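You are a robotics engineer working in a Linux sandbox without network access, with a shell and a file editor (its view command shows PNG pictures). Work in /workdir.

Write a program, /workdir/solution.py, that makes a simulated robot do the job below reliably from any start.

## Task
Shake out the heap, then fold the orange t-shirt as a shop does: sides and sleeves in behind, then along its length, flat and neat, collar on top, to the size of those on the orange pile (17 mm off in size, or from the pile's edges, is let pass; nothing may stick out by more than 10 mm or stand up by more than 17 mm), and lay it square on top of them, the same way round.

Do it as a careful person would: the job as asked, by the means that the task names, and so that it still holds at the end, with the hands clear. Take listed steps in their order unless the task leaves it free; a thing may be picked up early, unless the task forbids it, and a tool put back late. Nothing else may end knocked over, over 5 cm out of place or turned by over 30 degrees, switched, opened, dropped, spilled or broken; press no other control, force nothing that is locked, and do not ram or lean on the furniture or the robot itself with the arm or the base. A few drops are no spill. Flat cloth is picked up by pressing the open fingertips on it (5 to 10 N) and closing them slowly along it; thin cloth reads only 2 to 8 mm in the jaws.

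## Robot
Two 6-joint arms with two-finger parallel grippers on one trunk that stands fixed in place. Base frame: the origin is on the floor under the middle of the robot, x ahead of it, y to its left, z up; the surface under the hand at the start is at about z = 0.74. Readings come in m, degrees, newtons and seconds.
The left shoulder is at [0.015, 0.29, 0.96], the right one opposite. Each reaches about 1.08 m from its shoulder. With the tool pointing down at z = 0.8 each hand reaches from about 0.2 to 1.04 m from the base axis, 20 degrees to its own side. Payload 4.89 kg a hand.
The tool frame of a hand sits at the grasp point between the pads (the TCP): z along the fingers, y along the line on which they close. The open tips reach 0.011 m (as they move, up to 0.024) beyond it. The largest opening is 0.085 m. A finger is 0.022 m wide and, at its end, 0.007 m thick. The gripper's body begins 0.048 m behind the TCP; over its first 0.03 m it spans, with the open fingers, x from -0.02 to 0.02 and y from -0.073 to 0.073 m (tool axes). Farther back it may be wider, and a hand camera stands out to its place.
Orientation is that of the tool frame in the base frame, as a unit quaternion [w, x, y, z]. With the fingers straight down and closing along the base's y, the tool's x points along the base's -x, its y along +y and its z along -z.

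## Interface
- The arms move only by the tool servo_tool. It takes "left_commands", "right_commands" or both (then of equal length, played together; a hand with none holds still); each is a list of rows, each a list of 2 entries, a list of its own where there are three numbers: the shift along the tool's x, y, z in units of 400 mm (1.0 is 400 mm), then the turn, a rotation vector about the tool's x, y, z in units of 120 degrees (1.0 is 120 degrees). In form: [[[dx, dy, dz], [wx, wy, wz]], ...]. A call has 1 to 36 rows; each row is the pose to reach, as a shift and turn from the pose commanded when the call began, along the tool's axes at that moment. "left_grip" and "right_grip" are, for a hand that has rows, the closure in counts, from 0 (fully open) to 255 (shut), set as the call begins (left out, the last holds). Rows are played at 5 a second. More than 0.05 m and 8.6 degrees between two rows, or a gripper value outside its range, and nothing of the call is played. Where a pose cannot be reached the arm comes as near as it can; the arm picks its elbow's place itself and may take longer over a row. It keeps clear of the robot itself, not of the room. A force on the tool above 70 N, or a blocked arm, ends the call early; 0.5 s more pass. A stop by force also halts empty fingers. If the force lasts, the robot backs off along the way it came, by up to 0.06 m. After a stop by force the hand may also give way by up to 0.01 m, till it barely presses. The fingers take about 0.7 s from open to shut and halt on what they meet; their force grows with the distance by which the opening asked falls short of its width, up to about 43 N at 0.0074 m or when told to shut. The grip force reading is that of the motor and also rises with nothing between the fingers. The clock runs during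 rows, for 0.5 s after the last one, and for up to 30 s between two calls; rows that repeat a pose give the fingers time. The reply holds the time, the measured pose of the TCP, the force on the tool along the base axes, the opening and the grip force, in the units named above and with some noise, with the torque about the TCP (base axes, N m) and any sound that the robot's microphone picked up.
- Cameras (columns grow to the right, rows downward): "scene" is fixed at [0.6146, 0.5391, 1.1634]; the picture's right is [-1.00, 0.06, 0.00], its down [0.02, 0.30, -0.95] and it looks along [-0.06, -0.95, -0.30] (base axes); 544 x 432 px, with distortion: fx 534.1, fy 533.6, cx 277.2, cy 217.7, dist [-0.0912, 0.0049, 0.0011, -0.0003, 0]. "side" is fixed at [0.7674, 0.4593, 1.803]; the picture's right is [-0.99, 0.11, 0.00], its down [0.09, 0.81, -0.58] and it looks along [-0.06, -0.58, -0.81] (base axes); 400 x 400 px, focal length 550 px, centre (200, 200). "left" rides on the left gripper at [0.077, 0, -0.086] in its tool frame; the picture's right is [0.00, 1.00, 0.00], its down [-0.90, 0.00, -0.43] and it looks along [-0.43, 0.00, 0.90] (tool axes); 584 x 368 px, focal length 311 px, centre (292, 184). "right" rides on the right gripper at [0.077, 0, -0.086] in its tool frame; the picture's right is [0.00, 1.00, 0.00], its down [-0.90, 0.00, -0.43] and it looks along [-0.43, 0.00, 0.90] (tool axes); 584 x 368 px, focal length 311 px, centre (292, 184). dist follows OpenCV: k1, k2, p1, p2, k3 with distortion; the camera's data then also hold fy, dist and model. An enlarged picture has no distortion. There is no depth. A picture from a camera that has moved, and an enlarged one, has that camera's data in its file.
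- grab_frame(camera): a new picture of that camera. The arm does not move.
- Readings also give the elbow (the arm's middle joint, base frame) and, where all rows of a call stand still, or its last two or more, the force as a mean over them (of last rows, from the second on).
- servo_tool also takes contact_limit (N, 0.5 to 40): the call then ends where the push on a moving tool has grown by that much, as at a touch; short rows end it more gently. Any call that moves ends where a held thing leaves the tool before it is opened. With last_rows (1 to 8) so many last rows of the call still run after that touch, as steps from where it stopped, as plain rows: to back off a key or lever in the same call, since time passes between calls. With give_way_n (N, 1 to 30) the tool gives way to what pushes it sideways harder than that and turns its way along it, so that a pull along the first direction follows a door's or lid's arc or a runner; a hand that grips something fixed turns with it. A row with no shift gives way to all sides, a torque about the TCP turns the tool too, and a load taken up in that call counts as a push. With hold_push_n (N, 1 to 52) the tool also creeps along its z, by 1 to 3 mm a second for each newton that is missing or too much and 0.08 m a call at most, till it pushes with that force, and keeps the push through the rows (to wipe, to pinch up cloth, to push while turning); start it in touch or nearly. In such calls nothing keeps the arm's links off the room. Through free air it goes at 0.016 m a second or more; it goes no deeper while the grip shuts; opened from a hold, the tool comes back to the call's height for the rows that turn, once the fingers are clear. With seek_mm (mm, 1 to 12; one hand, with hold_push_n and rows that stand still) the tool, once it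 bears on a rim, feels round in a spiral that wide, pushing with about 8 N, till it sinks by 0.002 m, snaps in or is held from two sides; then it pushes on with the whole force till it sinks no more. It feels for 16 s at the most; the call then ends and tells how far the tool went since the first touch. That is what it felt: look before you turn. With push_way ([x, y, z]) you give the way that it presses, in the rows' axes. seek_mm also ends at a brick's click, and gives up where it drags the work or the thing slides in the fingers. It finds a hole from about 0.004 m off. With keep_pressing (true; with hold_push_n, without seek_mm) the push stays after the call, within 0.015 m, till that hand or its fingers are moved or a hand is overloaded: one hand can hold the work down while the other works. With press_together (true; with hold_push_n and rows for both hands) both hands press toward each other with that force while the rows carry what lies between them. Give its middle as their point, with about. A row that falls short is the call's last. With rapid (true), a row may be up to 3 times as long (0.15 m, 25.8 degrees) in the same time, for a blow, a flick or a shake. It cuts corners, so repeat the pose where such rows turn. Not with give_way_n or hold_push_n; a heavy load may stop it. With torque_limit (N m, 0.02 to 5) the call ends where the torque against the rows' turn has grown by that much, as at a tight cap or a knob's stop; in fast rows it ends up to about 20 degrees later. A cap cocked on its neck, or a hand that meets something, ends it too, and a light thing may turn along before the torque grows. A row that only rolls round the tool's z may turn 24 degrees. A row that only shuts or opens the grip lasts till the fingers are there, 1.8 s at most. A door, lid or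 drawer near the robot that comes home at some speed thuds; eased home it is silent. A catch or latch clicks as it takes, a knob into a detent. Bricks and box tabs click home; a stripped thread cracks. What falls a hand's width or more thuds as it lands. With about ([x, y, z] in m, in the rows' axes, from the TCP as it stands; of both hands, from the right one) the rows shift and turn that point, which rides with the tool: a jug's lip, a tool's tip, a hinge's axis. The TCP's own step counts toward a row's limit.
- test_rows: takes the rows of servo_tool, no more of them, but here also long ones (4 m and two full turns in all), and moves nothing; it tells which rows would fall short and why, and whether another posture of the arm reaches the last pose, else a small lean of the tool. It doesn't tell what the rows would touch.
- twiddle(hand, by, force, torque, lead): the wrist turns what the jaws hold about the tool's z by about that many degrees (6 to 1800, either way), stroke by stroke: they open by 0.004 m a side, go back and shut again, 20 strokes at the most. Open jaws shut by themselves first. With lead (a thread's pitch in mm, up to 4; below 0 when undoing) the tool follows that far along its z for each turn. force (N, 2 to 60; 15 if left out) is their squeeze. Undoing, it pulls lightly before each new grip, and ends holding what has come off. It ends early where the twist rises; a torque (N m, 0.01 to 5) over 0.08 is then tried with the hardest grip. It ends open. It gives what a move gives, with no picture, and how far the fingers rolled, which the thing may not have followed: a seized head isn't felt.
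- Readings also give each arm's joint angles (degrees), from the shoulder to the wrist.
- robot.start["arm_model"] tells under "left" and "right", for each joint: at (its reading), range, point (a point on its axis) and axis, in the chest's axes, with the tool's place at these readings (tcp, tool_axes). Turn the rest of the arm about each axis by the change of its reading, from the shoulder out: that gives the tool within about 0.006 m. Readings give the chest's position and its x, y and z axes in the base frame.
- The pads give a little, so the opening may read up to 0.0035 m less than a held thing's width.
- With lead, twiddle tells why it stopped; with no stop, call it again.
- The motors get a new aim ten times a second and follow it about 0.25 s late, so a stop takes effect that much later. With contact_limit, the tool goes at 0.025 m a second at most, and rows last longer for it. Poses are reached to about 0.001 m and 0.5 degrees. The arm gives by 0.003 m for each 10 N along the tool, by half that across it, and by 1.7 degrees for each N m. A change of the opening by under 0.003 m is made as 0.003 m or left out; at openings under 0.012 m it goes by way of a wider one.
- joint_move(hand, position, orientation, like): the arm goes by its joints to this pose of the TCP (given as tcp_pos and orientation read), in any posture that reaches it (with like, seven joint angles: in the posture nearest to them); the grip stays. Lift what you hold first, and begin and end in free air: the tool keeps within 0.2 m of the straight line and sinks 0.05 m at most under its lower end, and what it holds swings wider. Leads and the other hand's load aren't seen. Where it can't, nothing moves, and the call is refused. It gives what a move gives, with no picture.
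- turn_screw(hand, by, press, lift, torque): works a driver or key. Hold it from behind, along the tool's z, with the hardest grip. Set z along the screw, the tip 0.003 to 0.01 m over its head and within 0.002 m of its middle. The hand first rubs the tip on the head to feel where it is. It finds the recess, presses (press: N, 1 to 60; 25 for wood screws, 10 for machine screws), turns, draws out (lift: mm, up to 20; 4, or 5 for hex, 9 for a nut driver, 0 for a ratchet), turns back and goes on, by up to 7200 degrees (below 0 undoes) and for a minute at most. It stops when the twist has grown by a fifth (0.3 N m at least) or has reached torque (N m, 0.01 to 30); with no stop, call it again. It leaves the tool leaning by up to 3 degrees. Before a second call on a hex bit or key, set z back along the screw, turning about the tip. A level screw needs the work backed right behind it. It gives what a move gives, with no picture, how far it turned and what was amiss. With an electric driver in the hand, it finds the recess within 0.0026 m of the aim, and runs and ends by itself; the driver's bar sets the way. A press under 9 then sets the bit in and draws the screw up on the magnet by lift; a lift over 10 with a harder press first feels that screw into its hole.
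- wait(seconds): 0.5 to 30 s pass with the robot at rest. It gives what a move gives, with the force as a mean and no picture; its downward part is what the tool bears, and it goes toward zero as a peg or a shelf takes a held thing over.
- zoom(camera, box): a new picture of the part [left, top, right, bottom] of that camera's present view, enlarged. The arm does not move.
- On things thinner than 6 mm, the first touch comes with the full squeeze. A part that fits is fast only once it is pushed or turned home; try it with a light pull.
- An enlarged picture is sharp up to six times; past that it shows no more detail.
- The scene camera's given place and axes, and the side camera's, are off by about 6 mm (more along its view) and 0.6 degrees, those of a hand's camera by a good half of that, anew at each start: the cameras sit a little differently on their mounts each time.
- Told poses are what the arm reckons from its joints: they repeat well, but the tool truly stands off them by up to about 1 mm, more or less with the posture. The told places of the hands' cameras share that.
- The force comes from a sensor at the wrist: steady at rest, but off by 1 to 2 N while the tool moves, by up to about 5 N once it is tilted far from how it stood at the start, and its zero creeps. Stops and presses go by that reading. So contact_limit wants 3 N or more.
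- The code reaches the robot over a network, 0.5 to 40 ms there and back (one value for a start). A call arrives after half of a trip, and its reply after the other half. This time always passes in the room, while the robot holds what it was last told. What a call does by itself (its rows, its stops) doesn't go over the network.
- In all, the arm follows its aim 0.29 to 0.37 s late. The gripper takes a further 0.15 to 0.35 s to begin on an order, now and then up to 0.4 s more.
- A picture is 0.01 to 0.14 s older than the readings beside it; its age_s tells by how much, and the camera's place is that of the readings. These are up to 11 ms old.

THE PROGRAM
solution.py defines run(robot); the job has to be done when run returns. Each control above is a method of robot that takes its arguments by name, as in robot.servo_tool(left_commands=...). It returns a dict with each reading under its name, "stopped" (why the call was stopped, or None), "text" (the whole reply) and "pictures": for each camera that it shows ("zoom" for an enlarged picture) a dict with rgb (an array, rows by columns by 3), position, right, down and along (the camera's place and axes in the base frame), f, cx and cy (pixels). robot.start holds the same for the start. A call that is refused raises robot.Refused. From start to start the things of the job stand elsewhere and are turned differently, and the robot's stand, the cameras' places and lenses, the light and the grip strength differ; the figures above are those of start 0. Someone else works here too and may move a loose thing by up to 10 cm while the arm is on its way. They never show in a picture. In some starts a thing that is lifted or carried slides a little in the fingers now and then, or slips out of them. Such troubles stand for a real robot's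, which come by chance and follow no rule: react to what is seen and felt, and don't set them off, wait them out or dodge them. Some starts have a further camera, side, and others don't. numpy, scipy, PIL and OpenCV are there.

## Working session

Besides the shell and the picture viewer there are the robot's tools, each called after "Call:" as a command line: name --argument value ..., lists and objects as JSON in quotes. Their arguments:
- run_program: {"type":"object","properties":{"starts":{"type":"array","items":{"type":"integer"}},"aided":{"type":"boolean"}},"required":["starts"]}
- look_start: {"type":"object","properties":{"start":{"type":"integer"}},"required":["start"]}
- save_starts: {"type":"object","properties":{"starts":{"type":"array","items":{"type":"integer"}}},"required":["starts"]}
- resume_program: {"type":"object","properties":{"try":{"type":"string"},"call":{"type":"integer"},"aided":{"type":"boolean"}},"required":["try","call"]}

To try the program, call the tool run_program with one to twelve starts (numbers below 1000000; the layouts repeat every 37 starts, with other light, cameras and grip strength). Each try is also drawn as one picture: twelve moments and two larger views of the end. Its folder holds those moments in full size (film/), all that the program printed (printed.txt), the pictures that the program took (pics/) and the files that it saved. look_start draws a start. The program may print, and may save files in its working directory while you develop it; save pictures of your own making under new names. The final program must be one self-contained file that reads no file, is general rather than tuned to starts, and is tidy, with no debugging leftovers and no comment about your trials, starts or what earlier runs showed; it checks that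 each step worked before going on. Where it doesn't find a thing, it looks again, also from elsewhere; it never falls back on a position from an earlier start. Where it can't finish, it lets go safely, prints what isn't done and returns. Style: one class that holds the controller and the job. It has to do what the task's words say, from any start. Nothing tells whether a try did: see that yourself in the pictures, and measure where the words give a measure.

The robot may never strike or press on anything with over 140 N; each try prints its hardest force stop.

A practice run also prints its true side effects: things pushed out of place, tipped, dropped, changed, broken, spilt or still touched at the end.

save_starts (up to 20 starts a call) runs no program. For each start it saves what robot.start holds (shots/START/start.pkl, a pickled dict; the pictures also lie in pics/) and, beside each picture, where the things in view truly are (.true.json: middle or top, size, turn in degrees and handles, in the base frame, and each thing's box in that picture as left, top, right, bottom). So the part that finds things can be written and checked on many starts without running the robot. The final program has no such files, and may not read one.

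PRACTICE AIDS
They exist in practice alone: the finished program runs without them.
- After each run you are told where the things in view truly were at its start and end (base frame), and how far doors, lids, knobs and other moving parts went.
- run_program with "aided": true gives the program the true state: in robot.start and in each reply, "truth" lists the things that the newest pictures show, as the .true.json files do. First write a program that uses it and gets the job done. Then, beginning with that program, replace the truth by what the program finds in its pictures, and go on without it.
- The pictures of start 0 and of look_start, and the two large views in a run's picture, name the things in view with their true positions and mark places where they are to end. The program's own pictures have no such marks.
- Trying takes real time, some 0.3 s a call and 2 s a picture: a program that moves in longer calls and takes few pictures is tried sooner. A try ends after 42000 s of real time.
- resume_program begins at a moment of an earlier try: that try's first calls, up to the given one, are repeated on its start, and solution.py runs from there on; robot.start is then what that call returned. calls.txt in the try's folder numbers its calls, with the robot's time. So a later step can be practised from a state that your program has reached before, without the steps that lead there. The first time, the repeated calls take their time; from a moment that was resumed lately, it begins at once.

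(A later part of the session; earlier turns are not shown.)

View /tmp/a.png

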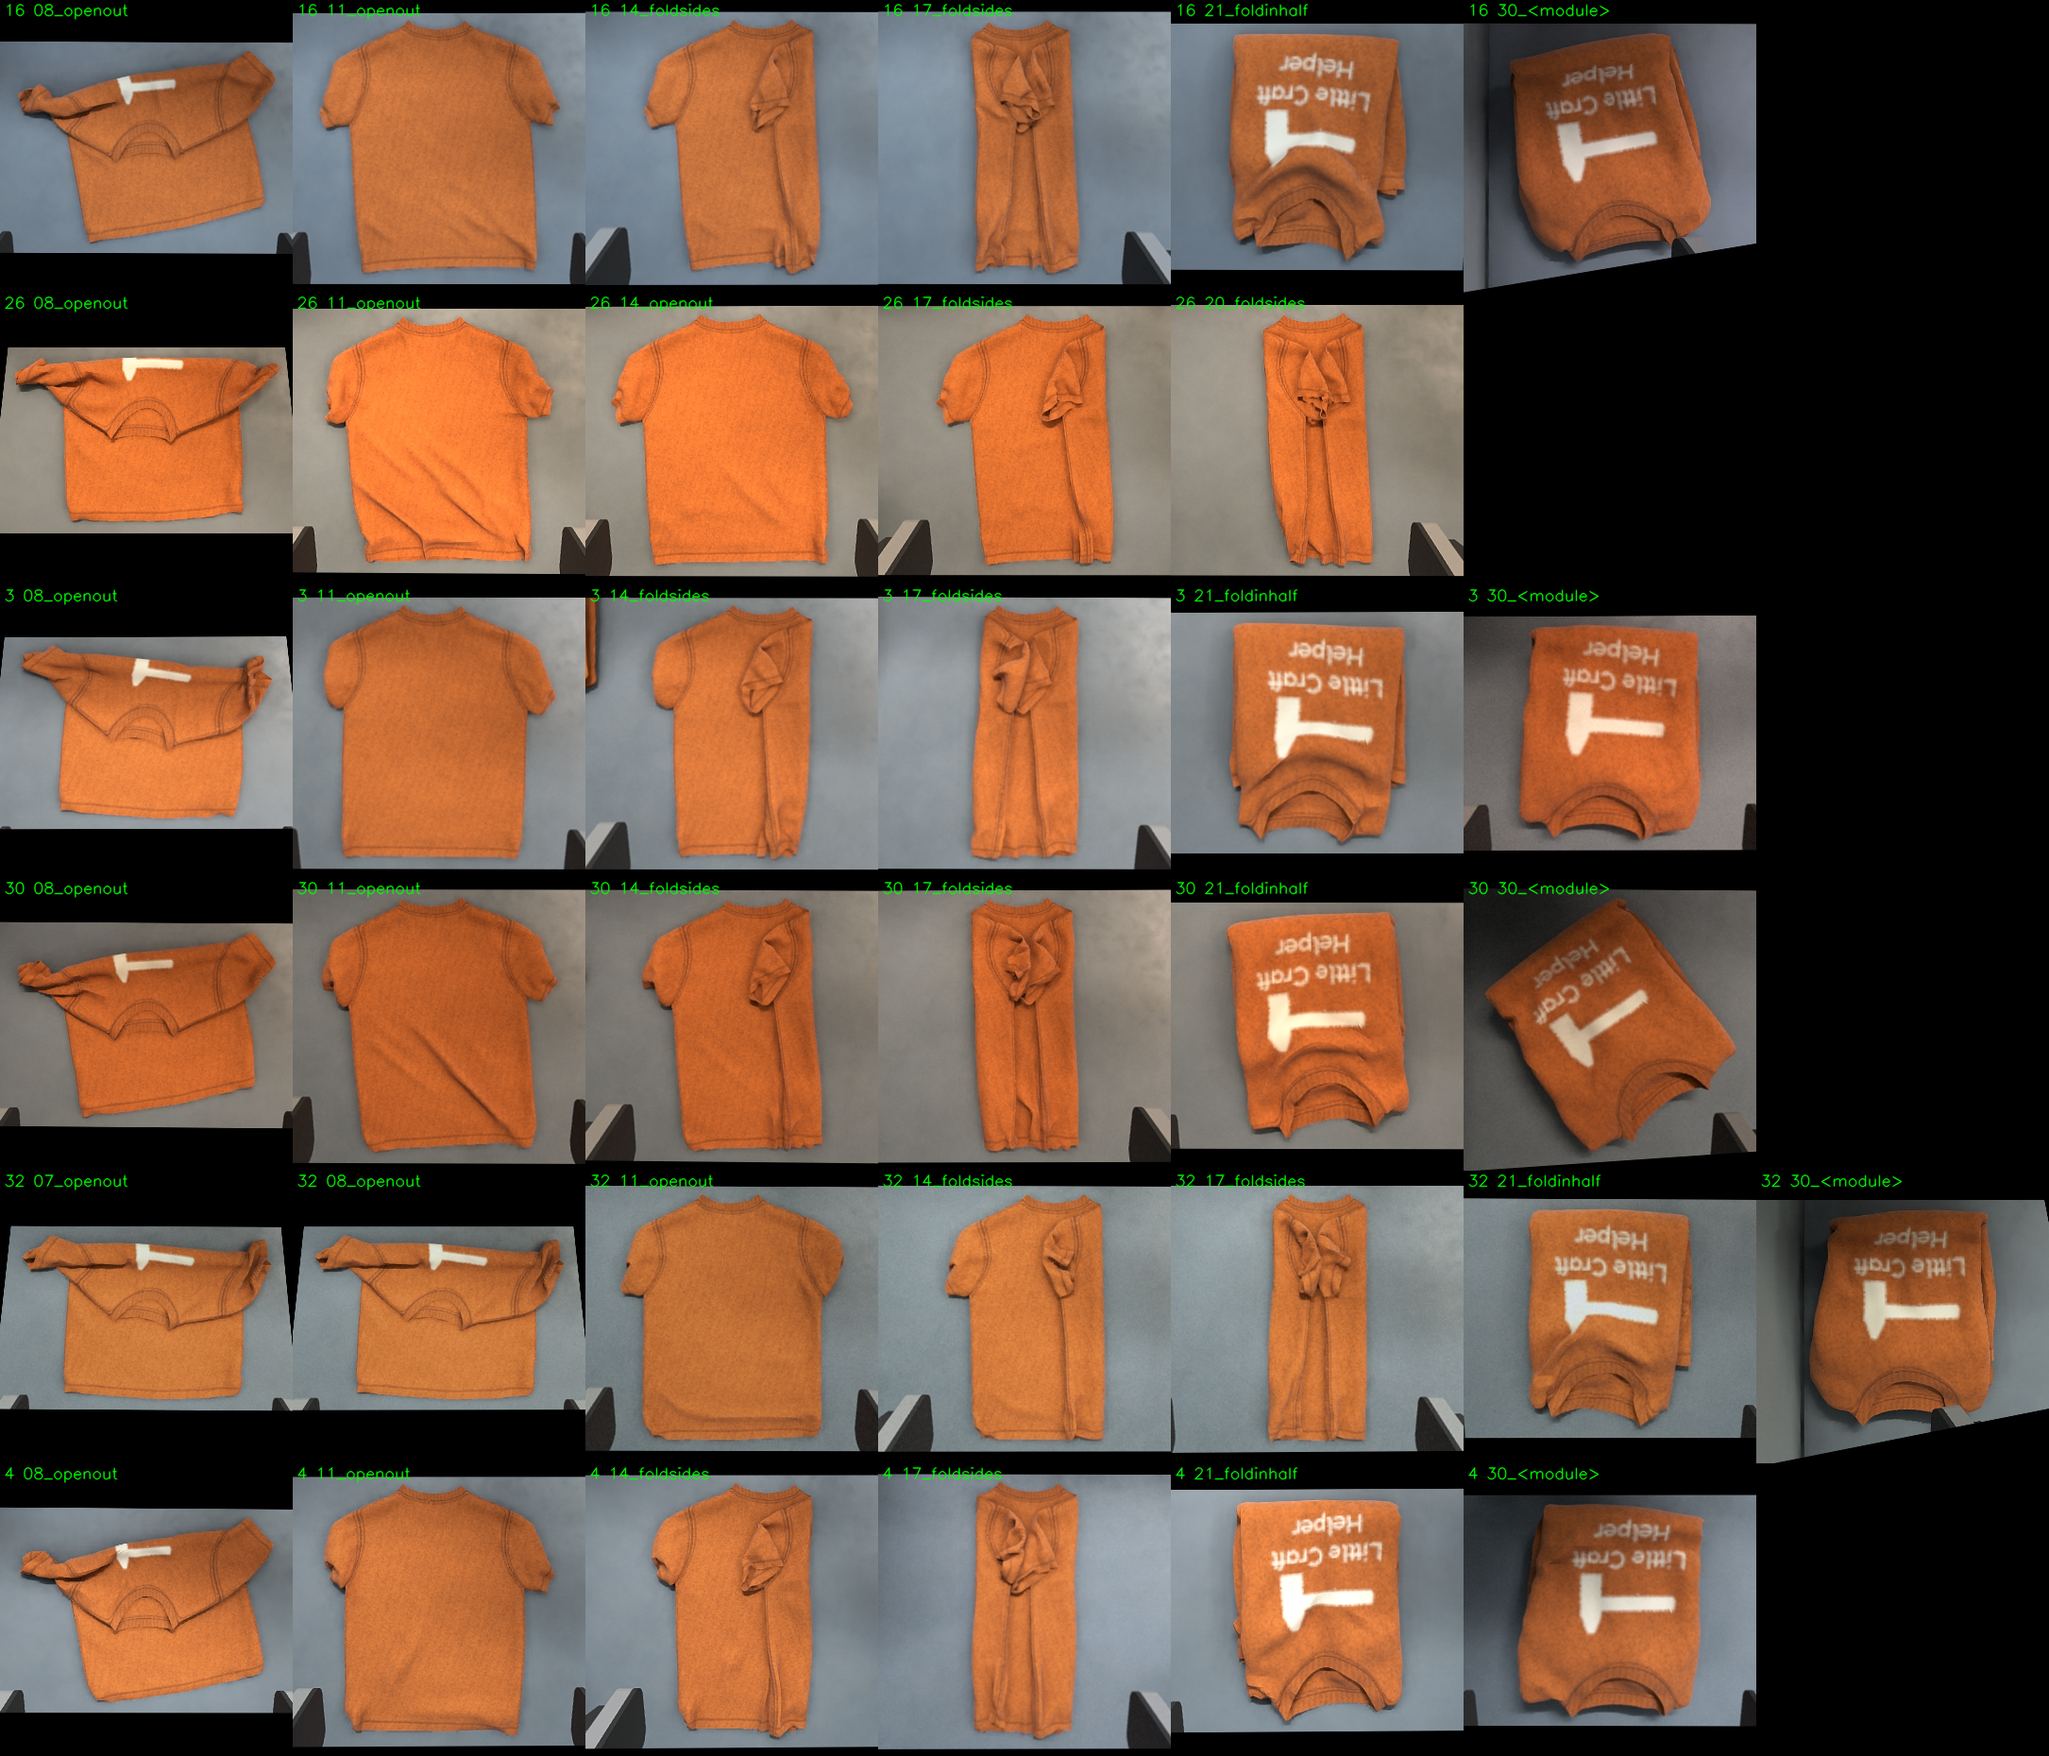

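```bash
cd /workdir && ls && ls dev runs | head -80 && cat build.sh && wc -l src/*.py
```

```text
build.sh
dev
pics
runs
shots
solution.py
src
start0
dev:
base.py
c2.py
common.py
e1.py
e2.py
e3.py
e4.py
e5.py
e6.py
e7.py
ed.py
ends.py
ends2.py
kin.py
kinpart.py
looks.py
mock.py
off.py
per.py
sim.py
st.py
stages.py
vis.py

runs:
002_start1
004_start0
005_start1
005_start10
005_start13
005_start2
005_start26
005_start3
005_start4
005_start5
005_start6
005_start7
005_start8
005_start9
006_start0
006_start111
006_start148
006_start185
006_start37
006_start74
007_start0
007_start111
007_start148
007_start185
007_start37
007_start74
008_start0
008_start111
008_start148
008_start185
008_start37
008_start74
009_start0
009_start111
009_start148
009_start185
009_start37
009_start74
010_start185
011_start1
011_start13
011_start2
011_start29
011_start31
011_start7
012_start16
012_start26
012_start3
012_start30
012_start32
012_start4
#!/bin/sh
cd /workdir; if [ -n "$1" ]; then cat src/main.py src/devtail.py src/$1.py > solution.py; else cp src/main.py solution.py; fi
   56 src/devtail.py
  887 src/main.py
    5 src/x1.py
   33 src/x2.py
  981 total
```

```bash
cd /workdir && sed -n 1,470p src/main.py
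```

```text
"""Shake out an orange t-shirt, fold it as a shop does and lay it on the orange pile.

A hand's pose is [x, y, height, yaw, lean x, lean y]: the place of the shut fingertips with their
height over the table, the turn about the vertical (at 0 the jaws close along y) and the way in
which the hand's body leans, in degrees. A track is a list of such poses. An outline is a
counter-clockwise ring of points in the base frame's x and y, 2 mm apart.
"""
import itertools

import cv2
import numpy as np
from scipy.ndimage import gaussian_filter, gaussian_filter1d, maximum_filter1d, median_filter
from scipy.optimize import minimize
from scipy.spatial.distance import cdist
from scipy.spatial.transform import Rotation

HANDS = ('left', 'right')
TABLE = 0.74
FINGERTIP = 0.023                               # shut fingertips beyond the TCP
CAMERA = np.array([0.077, 0.0, -0.086])         # hand camera in the tool frame
FULL_OPENING = 0.085
SHOULDER = {'left': np.array([0.06, 0.42, 0.96]), 'right': np.array([0.06, -0.42, 0.96])}
UPPER_ARM, FOREARM = 0.425, 0.392
SPACING = 0.002                                 # between the points of an outline
SHIRT_WIDTH, SHIRT_LENGTH = 0.32, 0.44          # body of the shirt, lying flat
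WORK_X = 0.59                                   # how far ahead the shirt is folded
OFF_SIZE, STICK_OUT, STAND_UP = 0.017, 0.010, 0.017


class ShirtFolder:
    """The controller of both arms and the job that they do."""

    def __init__(self, robot):
        self.robot = robot
        self.state = robot.start
        self.yaw = dict.fromkeys(HANDS, 0.0)
        self.camera_turn = dict.fromkeys(HANDS)
        self.wall = -0.55
        self.pile = None
        self.work = None
        self.shirt_place = None
        self.shaken = False

    # ------------------------------------------------------------------ plane geometry

    @staticmethod
    def unit(vector):
        return vector / np.linalg.norm(vector)

    @staticmethod
    def across(vector):
        """The vector turned a quarter turn to the left."""
        return np.array([-vector[1], vector[0]])

    @staticmethod
    def heading(degrees):
        return np.array([np.cos(np.radians(degrees)), np.sin(np.radians(degrees))])

    @staticmethod
    def angle(vector, start=(1.0, 0.0)):
        """Degrees from start to vector, counter-clockwise."""
        return np.degrees(np.arctan2(start[0] * vector[1] - start[1] * vector[0], np.dot(start, vector)))

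    @staticmethod
    def line_through(points):
        """A point and the direction of the line that fits the points, outliers aside."""
        fit = cv2.fitLine((points * 1000).astype(np.float32), cv2.DIST_HUBER, 2, 0.01, 0.01).ravel()
        return fit[2:].astype(float) / 1000, fit[:2].astype(float)

    @staticmethod
    def crossing(first, second):
        along = np.linalg.solve(np.stack([first[1], -second[1]], 1), second[0] - first[0])
        return first[0] + along[0] * first[1]

    @staticmethod
    def middle(outline):
        moments = cv2.moments(outline.astype(np.float32))
        return np.array([moments['m10'], moments['m01']]) / moments['m00']

    def rim(self, outline, through, way):
        """The outline's farthest point along way on the line through the given point."""
        aside = np.abs((outline - through) @ self.across(way))
        near = outline[aside <= aside.min() + 1.5 * SPACING]
        return through + way * ((near - through) @ way).max()

    # ------------------------------------------------------------------ model of the arms

    def pose(self, place, height, closing=None, lean=(0.0, 0.0)):
        """A pose whose jaws close along the given direction."""
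        yaw = 0.0 if closing is None else self.angle(closing, (0.0, 1.0))
        return np.array([*place, height, yaw, *lean])

    @staticmethod
    def frame(pose):
        """The TCP's place and the tool's axes at a pose."""
        turn = (Rotation.from_rotvec([-pose[5], pose[4], 0.0], degrees=True)
                * Rotation.from_euler('z', pose[3], degrees=True))
        axes = turn.as_matrix() * [-1.0, 1.0, -1.0]
        return np.array([pose[0], pose[1], TABLE + 0.002 + pose[2]]) - FINGERTIP * axes[:, 2], axes

    def measured_frame(self, hand):
        axes = Rotation.from_quat(np.roll(self.state[hand + '_orientation'], -1)).as_matrix()
        return np.array(self.state[hand + '_tcp_pos'], float), axes

    def measured_pose(self, hand):
        tcp, axes = self.measured_frame(hand)
        tip, body = tcp + FINGERTIP * axes[:, 2], -axes[:, 2]
        lean = body[:2] / np.sinc(np.arccos(min(1.0, body[2])) / np.pi)
        upright = Rotation.from_rotvec([lean[1], -lean[0], 0.0]).apply(axes[:, 1])
        yaw = self.yaw[hand] + self.angle(upright[:2], self.heading(self.yaw[hand] + 90))
        return np.array([tip[0], tip[1], tip[2] - TABLE - 0.002, yaw, *np.degrees(lean)])

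    def arm(self, hand, pose):
        """The room that is left at a pose, in m, and balls that cover the arm."""
        tcp, axes = self.frame(pose)
        side, shoulder, fingers = (1 if hand == 'right' else -1), SHOULDER[hand], axes[:, 2]
        wrist = tcp - 0.242 * fingers
        way = (wrist - shoulder)[:2]
        pan = self.angle(way) - side * np.degrees(np.arcsin(min(1.0, 0.134 / np.linalg.norm(way))))
        ahead = np.append(self.heading(pan), 0.0)
        inward = side * np.array([-ahead[1], ahead[0], 0.0])
        link = self.unit(side * np.cross(fingers, inward))
        joint = wrist - 0.1 * link - 0.127 * inward
        out, up = (joint - shoulder) @ ahead, joint[2] - shoulder[2]
        span = np.hypot(out, up)
        bend = (UPPER_ARM ** 2 + span ** 2 - FOREARM ** 2) / (2 * UPPER_ARM * span)
        lift = np.arctan2(up, out) + np.arccos(np.clip(bend, -1, 1))
        elbow = shoulder + UPPER_ARM * (np.cos(lift) * ahead + [0.0, 0.0, np.sin(lift)])
        camera, knuckles = tcp + axes @ CAMERA, tcp - 0.06 * fingers
        starts, ends, radii = map(np.array, zip(
            (shoulder + 0.138 * inward, elbow + 0.138 * inward, 0.055),
            (elbow + 0.15 * inward, elbow, 0.06),
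            (elbow, joint, 0.042),
            (joint - 0.02 * inward, joint + 0.127 * inward, 0.045),
            (joint + 0.127 * inward - 0.02 * link, wrist, 0.045),
            (wrist - 0.02 * fingers, tcp - 0.11 * fingers, 0.045),
            (camera, camera - 0.01 * fingers, 0.028),
            (knuckles - 0.04 * axes[:, 1], knuckles + 0.04 * axes[:, 1], 0.025),
            (knuckles, tcp + 0.01 * fingers, 0.02)))
        balls = (starts[:, None] + np.linspace(0, 1, 10)[:, None] * (ends - starts)[:, None]).reshape(-1, 3)
        radii = np.repeat(radii, 10)
        roll = np.degrees(np.arctan2(np.cross(axes[:, 0], link) @ fingers, -link @ axes[:, 0]))
        roll += 360 * np.round((pan - pose[3] - roll) / 360)
        room = {'reach': UPPER_ARM + FOREARM + 0.008 - span, 'roll': (180 - abs(roll)) / 500,
                'wall': (balls[:, 1] - radii).min() - self.wall,
                'table': (balls[:-10, 2] - radii[:-10]).min() - TABLE}
        return room, balls, radii

    def margins(self, poses):
        """The room that the arms have at their poses: to each other, then to each of their limits."""
        (left, left_balls, left_radii), (right, right_balls, right_radii) = (
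            self.arm(hand, poses[hand]) for hand in HANDS)
        gaps = cdist(left_balls, right_balls) - left_radii[:, None] - right_radii
        return np.array([gaps.min(), *left.values(), *right.values()])

    def room(self, poses):
        """The least room that the arms have, with a limit that is kept counting for more."""
        gap, *limits = self.margins(poses)
        return min(gap, min(limits) + 0.03 if min(limits) > 0 else min(limits))

    def eased(self, poses, pinching=False):
        """The poses of both hands, leaned as little as it takes to give both arms room."""
        def leaned(change):
            result = {}
            for hand, lean in zip(HANDS, change.reshape(2, 2)):
                way = self.heading(poses[hand][3])
                result[hand] = poses[hand] + [0, 0, 0, 0, *(way * (way @ lean) if pinching else lean)]
            return result

        def cost(change):
            return change @ change / 10 + 1e7 * np.sum(np.minimum(self.margins(leaned(change)) - 0.02, 0) ** 2)

        if self.margins(poses).min() > 0.015:
            return poses
        return leaned(minimize(cost, np.zeros(4), method='SLSQP', bounds=[(-45, 45)] * 4,
                               options={'maxiter': 25, 'ftol': 0.05}).x)

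    def leaned(self, hand, pose, only=None):
        """The pose, leaned as far as it takes to be in reach and off the wall (along only, if given)."""
        pose = np.array(pose, float)
        for _ in range(45):
            room = self.arm(hand, pose)[0]
            if room['reach'] < 0.02:
                way = self.unit(SHOULDER[hand][:2] - pose[:2])
            elif room['wall'] < 0.03:
                way = np.array([0.0, 1.0])
            else:
                break
            lean = pose[4:] + 2 * (way if only is None else only * np.sign(way @ only))
            if np.linalg.norm(lean) > (62 if only is None else 32):
                break
            pose[4:] = lean
        return pose

    def plan(self, first, second):
        """Share two tracks, each begun with a pinch, between the hands. Gives the way and its room."""
        def rated(way):
            shares = np.linspace(0, 1, 4 if len(way) < 9 else 2)[:-1]
            room = min(map(self.room, [{hand: a[hand] + (b[hand] - a[hand]) * share for hand in HANDS}
                                       for a, b in zip(way, way[1:]) for share in shares] + way[-1:]))
            effort = sum(max(abs(poses[hand][3]) for poses in way) + 4 * np.linalg.norm(way[0][hand][4:])
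                         for hand in HANDS)
            return min(room, 0.04) - 3e-5 * effort, way, room

        options = []
        for tracks in ((first, second), (second, first)):
            choices = []
            for hand, track in zip(HANDS, tracks):
                pinch = self.leaned(hand, track[0], self.heading(track[0][3]))
                track = np.array([pinch] + [self.leaned(hand, pose) for pose in track[1:]])
                turned = [track + [0, 0, 0, turn, 0, 0] for turn in (-360, -180, 0, 180, 360)]
                choices.append([track for track in turned if np.abs(track[:, 3]).max() < 200])
            options += [rated([dict(zip(HANDS, poses)) for poses in zip(*pair)])
                        for pair in itertools.product(*choices)]
        options.sort(key=lambda option: -option[0])
        best = options[0]
        for _, way, _ in options[:3]:
            if best[2] < 0.012:
                eased = [self.eased(poses, pinching=poses is way[0]) for poses in way]
                best = max(best, rated(eased), key=lambda option: option[0])
        return best[1:]

    # ------------------------------------------------------------------ moving

    def steps(self, waypoints, speed=0.046, start=None):
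        """Poses of the moving hands, one for each row, from where they are through the waypoints."""
        here = start or self.here([hand for hand in HANDS if any(hand in way for way in waypoints)])
        rows = []
        for waypoint in waypoints:
            change = {hand: waypoint.get(hand, pose) - pose for hand, pose in here.items()}
            count = int(max(1, *(np.ceil(max(np.linalg.norm(by[:3]) / speed,
                                             (abs(by[3]) + np.linalg.norm(by[4:])) / 8))
                                 for by in change.values())))
            rows += [{hand: here[hand] + change[hand] * (row + 1) / count for hand in here}
                     for row in range(count)]
            here = rows[-1]
        return rows

    def play(self, rows, opening=None, **options):
        """Play rows of poses. False if the robot stopped on the way."""
        for first in range(0, len(rows), 36):
            part, order = rows[first:first + 36], dict(options)
            for hand in part[0]:
                tcp, axes = self.measured_frame(hand)
                order[hand + '_commands'] = [
                    [(axes.T @ (place - tcp) / 0.4).tolist(),
                     (Rotation.from_matrix(axes.T @ turn).as_rotvec(degrees=True) / 120).tolist()]
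                    for place, turn in (self.frame(row[hand]) for row in part)]
                if opening is not None:
                    order[hand + '_grip'] = round(255 * (1 - opening / FULL_OPENING))
                self.yaw[hand] = (self.measured_pose(hand)[3] + part[-1][hand][3]) / 2
            self.state = self.robot.servo_tool(**order)
            for hand in part[0]:
                self.yaw[hand] = self.measured_pose(hand)[3]
            if self.state['stopped']:
                return False
        return True

    def move(self, *waypoints, speed=0.046, rest=0, **options):
        rows = self.steps(waypoints, speed)
        return self.play(rows + rows[-1:] * rest, **options)

    def here(self, hands=HANDS, up=0.0):
        return {hand: self.measured_pose(hand) + [0, 0, up, 0, 0, 0] for hand in hands}

    def aside(self, hand):
        """A pose at which the hand is out of the other's way."""
        return self.leaned(hand, self.pose((0.47, 0.38 if hand == 'left' else -0.33), 0.3))

    def travel(self, goal, opening=None):
        """Bring empty hands to the goal by the simplest way that keeps the arms apart."""
        for _ in range(3):
            here = self.here()
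            goal = {**here, **goal}
            aside = {hand: self.aside(hand) for hand in HANDS}
            routes = [[goal]] + [[{hand: goal[hand]}, goal] for hand in HANDS]
            for leave in [{hand: aside[hand]} for hand in HANDS] + [aside]:
                routes += [[leave, goal]] + [[leave, {hand: goal[hand]}, goal] for hand in HANDS]
            routes += [[{hand: aside[hand]}, aside, {last: goal[last]}, goal] for hand in HANDS for last in HANDS]
            enough = min(0.035, self.room(here) - 0.003, self.room(goal) - 0.003)
            best = (-np.inf, None)
            for route in routes:
                rows = [{hand: self.leaned(hand, pose) for hand, pose in row.items()}
                        for row in self.steps(route, 0.04)]
                best = max(best, (min(map(self.room, rows)), rows[:-1]), key=lambda option: option[0])
                if best[0] >= enough:
                    break
            if self.move(*best[1], goal, speed=0.047, rest=1, opening=opening):
                return
            self.move(self.here(up=0.04))
        raise RuntimeError('the arms cannot get to where they are needed')

    def holding(self, hands=HANDS):
        return [hand for hand in hands if 0.0007 < self.state[hand + '_opening'] < 0.02]

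    def pinch(self, poses, opening, shirt, hover=0.11):
        """Press the open fingertips on the cloth and shut them. False unless every hand holds."""
        def raised(by):
            return {hand: pose + [0, 0, by, 0, 0, 0] for hand, pose in poses.items()}

        self.travel({hand: self.leaned(hand, pose) for hand, pose in raised(hover).items()}, opening)
        if not all(self.still_there(hand, pose[:2], shirt) for hand, pose in poses.items()):
            return False
        if (self.move(raised(0.05), raised(0.014)) and self.move(poses, rest=2, hold_push_n=7)):
            self.play([self.here(poses)] * 2, opening=0.0, hold_push_n=7)
            if len(self.holding(poses)) == len(poses):
                return True
        self.let_go(poses)
        return False

    def carry(self, *waypoints, **options):
        """Move the held cloth. False if a hand lost it or the robot stopped."""
        hands = waypoints[-1].keys()
        return self.move(*waypoints, **options) and len(self.holding(hands)) == len(hands)

    def let_go(self, hands=HANDS):
        """Open the fingers a little, draw them out of the cloth along themselves and rise."""
        here = self.here(hands)
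        out = {hand: pose - [*(0.03 * self.frame(pose)[1][:, 2]), 0, 0, 0] for hand, pose in here.items()}
        above = {hand: self.leaned(hand, pose + [0, 0, 0.08, 0, 0, 0]) for hand, pose in out.items()}
        self.play([here], opening=0.026)
        self.play(self.steps([out], 0.011) + self.steps([self.eased(above) if len(above) == 2 else above],
                                                        start=out), opening=0.05)

    # ------------------------------------------------------------------ seeing

    def picture(self, hand, box=None):
        """A picture of a hand's camera, with the camera's axes corrected."""
        if box is None:
            picture = self.robot.grab_frame(camera=hand)['pictures'][hand]
        else:
            picture = self.robot.zoom(camera=hand, box=box)['pictures']['zoom']
        axes = np.array([picture['right'], picture['down'], picture['along']], float)
        if self.camera_turn[hand] is not None:
            tool = self.measured_frame(hand)[1]
            axes = Rotation.from_rotvec(tool @ self.camera_turn[hand]).apply(axes)
        return {'rgb': picture['rgb'], 'place': np.array(picture['position'], float), 'axes': axes,
                'f': picture['f'], 'centre': np.array([picture['cx'], picture['cy']])}

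    @staticmethod
    def pixels(picture, points, height):
        points = np.concatenate([points, np.full(points.shape[:-1] + (1,), TABLE + height)], -1)
        rays = (points - picture['place']) @ picture['axes'].T
        return picture['centre'] + picture['f'] * rays[..., :2] / rays[..., 2:]

    @staticmethod
    def places(picture, pixels, height):
        rays = np.c_[(pixels - picture['centre']) / picture['f'], np.ones(len(pixels))] @ picture['axes']
        return picture['place'][:2] + rays[:, :2] * (TABLE + height - picture['place'][2]) / rays[:, 2:]

    @staticmethod
    def grid(centre, half, step):
        ticks = np.arange(-half, half + step / 2, step)
        return np.stack(np.meshgrid(centre[0] + ticks, centre[1] + ticks, indexing='ij'), -1)

    def sample(self, picture, layer, points, height):
        """The values of a layer of the picture at a grid of points; nan outside the picture."""
        pixels = (self.pixels(picture, points, height) - 0.5).astype(np.float32)
        return cv2.remap(layer.astype(np.float32), pixels, None, cv2.INTER_LINEAR, borderValue=np.nan)

    @staticmethod
    def orange(picture):
        """How orange each pixel is, against the grey of the room: over 0 on the cloth."""
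        rgb = cv2.GaussianBlur(picture['rgb'].astype(np.float32), (0, 0), 0.7)
        pale = ((rgb[..., 0] - rgb[..., 2]) < 0.16 * rgb.sum(2)) & (rgb.sum(2) > 120)
        grey = np.median(rgb[pale], axis=0) if pale.sum() > 500 else np.ones(3)
        red, green, blue = np.moveaxis(rgb * grey.mean() / grey, 2, 0)
        total = red + green + blue + 20
        return np.minimum((red - blue) / total - 0.24, (red - 1.25 * green) / total)

    @staticmethod
    def brightness(picture):
        return np.log(picture['rgb'].sum(2, dtype=np.float32) + 10)

    def things(self, picture, height):
        """The orange things in a picture, each with its outline and the points of its white print."""
        tint, bright = (cv2.resize(layer, None, fx=2, fy=2)
                        for layer in (self.orange(picture), self.brightness(picture)))
        cloth = (tint > 0).astype(np.uint8)
        reach = int(0.07 * picture['f'] / (picture['place'][2] - TABLE)) | 1
        gaps = cv2.morphologyEx(cloth, cv2.MORPH_CLOSE, np.ones((reach, reach))) > cloth
        beside = cv2.dilate(cloth, np.ones((reach, reach))) > (cloth | gaps)
        if beside.any():
            pale = gaps & ((tint > -0.14) | (bright > np.percentile(bright[beside], 90) + 0.2))
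            pale = cv2.morphologyEx(pale.astype(np.uint8), cv2.MORPH_OPEN, np.ones((reach // 8 + 4,) * 2))
            cloth |= cv2.dilate(pale, np.ones((5, 5))) & gaps
        found = []
        for ring in cv2.findContours(cloth, cv2.RETR_EXTERNAL, cv2.CHAIN_APPROX_NONE)[0]:
            outline = self.places(picture, (ring[:, 0] + 0.5) / 2, height)
            area = cv2.contourArea(outline.astype(np.float32), True)
            if abs(area) < 0.006:
                continue
            filled = cv2.drawContours(np.zeros_like(cloth), [ring], 0, 1, -1) > 0
            white = filled & (tint < 0) & (bright > np.median(bright[filled & (tint > 0)]) + 0.1)
            thickest = cv2.minMaxLoc(cv2.distanceTransform(white.astype(np.uint8), cv2.DIST_L2, 3))[3]
            outline = self.evenly(outline if area > 0 else outline[::-1])
            found.append({'outline': outline, 'area': abs(area), 'middle': self.middle(outline), 'height': height,
                          'print': self.places(picture, (np.argwhere(white)[::4, ::-1] + 0.5) / 2, height),
                          'print area': abs(area) * white.sum() / filled.sum(),
                          'emblem': self.places(picture, np.array([thickest]) / 2, height)[0]})
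        return found

    @staticmethod
    def evenly(ring):
        ring = np.vstack([ring, ring[:1]])
        way = np.r_[0, np.cumsum(np.linalg.norm(np.diff(ring, axis=0), axis=1))]
        for _ in range(2):
            ticks = np.arange(0, way[-1], SPACING / 4)
            ring = np.stack([np.interp(ticks, way, column) for column in ring.T], 1)
            ring = gaussian_filter1d(ring, 2, axis=0, mode='wrap')
            way = np.r_[0, np.cumsum(np.linalg.norm(np.diff(ring, axis=0), axis=1))]
        return ring[::4]

    def seen_whole(self, picture, thing):
        """Whether a thing keeps clear of the picture's borders and of the open fingers."""
        column, row = np.abs(self.pixels(picture, thing['outline'], thing['height']) - [292, 0]).T
        return not np.any((column > 289) | (row < 3) | (row > 365) | ((row > 222) & (column > 103)))

    def viewpoint(self, hand, place, height, yaw=0.0, lean=12.0):
        """The pose that puts the hand's camera over a place, looking nearly straight down."""
        pose = np.array([0.0, 0.0, 0.0, yaw, *(lean * self.heading(yaw))])
        for _ in range(2):
            tcp, axes = self.frame(pose)
            pose[:3] += np.array([*place, TABLE + height]) - tcp - axes @ CAMERA
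            pose = self.leaned(hand, pose)
        return pose

    def view(self, hand, place, height, **posture):
        other = HANDS[hand == 'left']
        self.travel({hand: self.viewpoint(hand, place, height, **posture), other: self.aside(other)},
                    FULL_OPENING)
        return self.picture(hand)

    def close_up(self, hand, picture, points, height):
        """An enlarged picture of the part of the present view that holds the points."""
        pixels = self.pixels(picture, points, height)
        size = picture['rgb'].shape[1::-1]
        box = np.r_[np.clip(pixels.min(0) - 10, 0, np.subtract(size, 40)), np.clip(pixels.max(0) + 10, 40, size)]
        return self.picture(hand, [int(value) for value in box])

    def look(self, hand, place, height, level, wanted):
        """A sharp view of the wanted thing nearest to a place, from over it. None if there is none."""
        for last in (False, False, True):
            picture = self.view(hand, place - [0.17 * (height - level), 0], height)
            found = [thing for thing in self.things(picture, level) if wanted(thing)]
            if not found:
                return None
            thing = min(found, key=lambda thing: np.linalg.norm(thing['middle'] - place))
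            centre = (thing['outline'].min(0) + thing['outline'].max(0)) / 2
            if last or (self.seen_whole(picture, thing) and np.linalg.norm(centre - place) < 0.06):
                picture = self.close_up(hand, picture, thing['outline'], level)
                return min(self.things(picture, level) or [thing],
                           key=lambda sharp: np.linalg.norm(sharp['middle'] - thing['middle']))
            if not self.seen_whole(picture, thing):
                height = min(height + 0.05, 0.63)
            place = centre

    def calibrate(self, hand, place, height, level):
        """Find the camera's error from how the scene shifts when the camera is turned on the spot."""
        points, step, views = self.grid(place, 0.09, 0.001), 0.001, []
        for yaw in (100.0, 0.0):
            picture = self.view(hand, place, height, yaw=yaw, lean=16.0)
            picture = self.close_up(hand, picture, points.reshape(-1, 2), level)
            patch = self.sample(picture, self.brightness(picture), points, level)
            patch = np.nan_to_num(patch, nan=np.nanmean(patch))
            views.append((gaussian_filter(patch, 1.2) - gaussian_filter(patch, 6), self.measured_frame(hand)[1]))
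        match = cv2.matchTemplate(views[0][0], views[1][0][25:-25, 25:-25], cv2.TM_CCOEFF_NORMED)
        shift = (np.array(np.unravel_index(match.argmax(), match.shape)) - 25) * step
        self.camera_turn[hand] = np.zeros(3)
        if match.max() > 0.4 and np.abs(shift).max() < 0.023:
```

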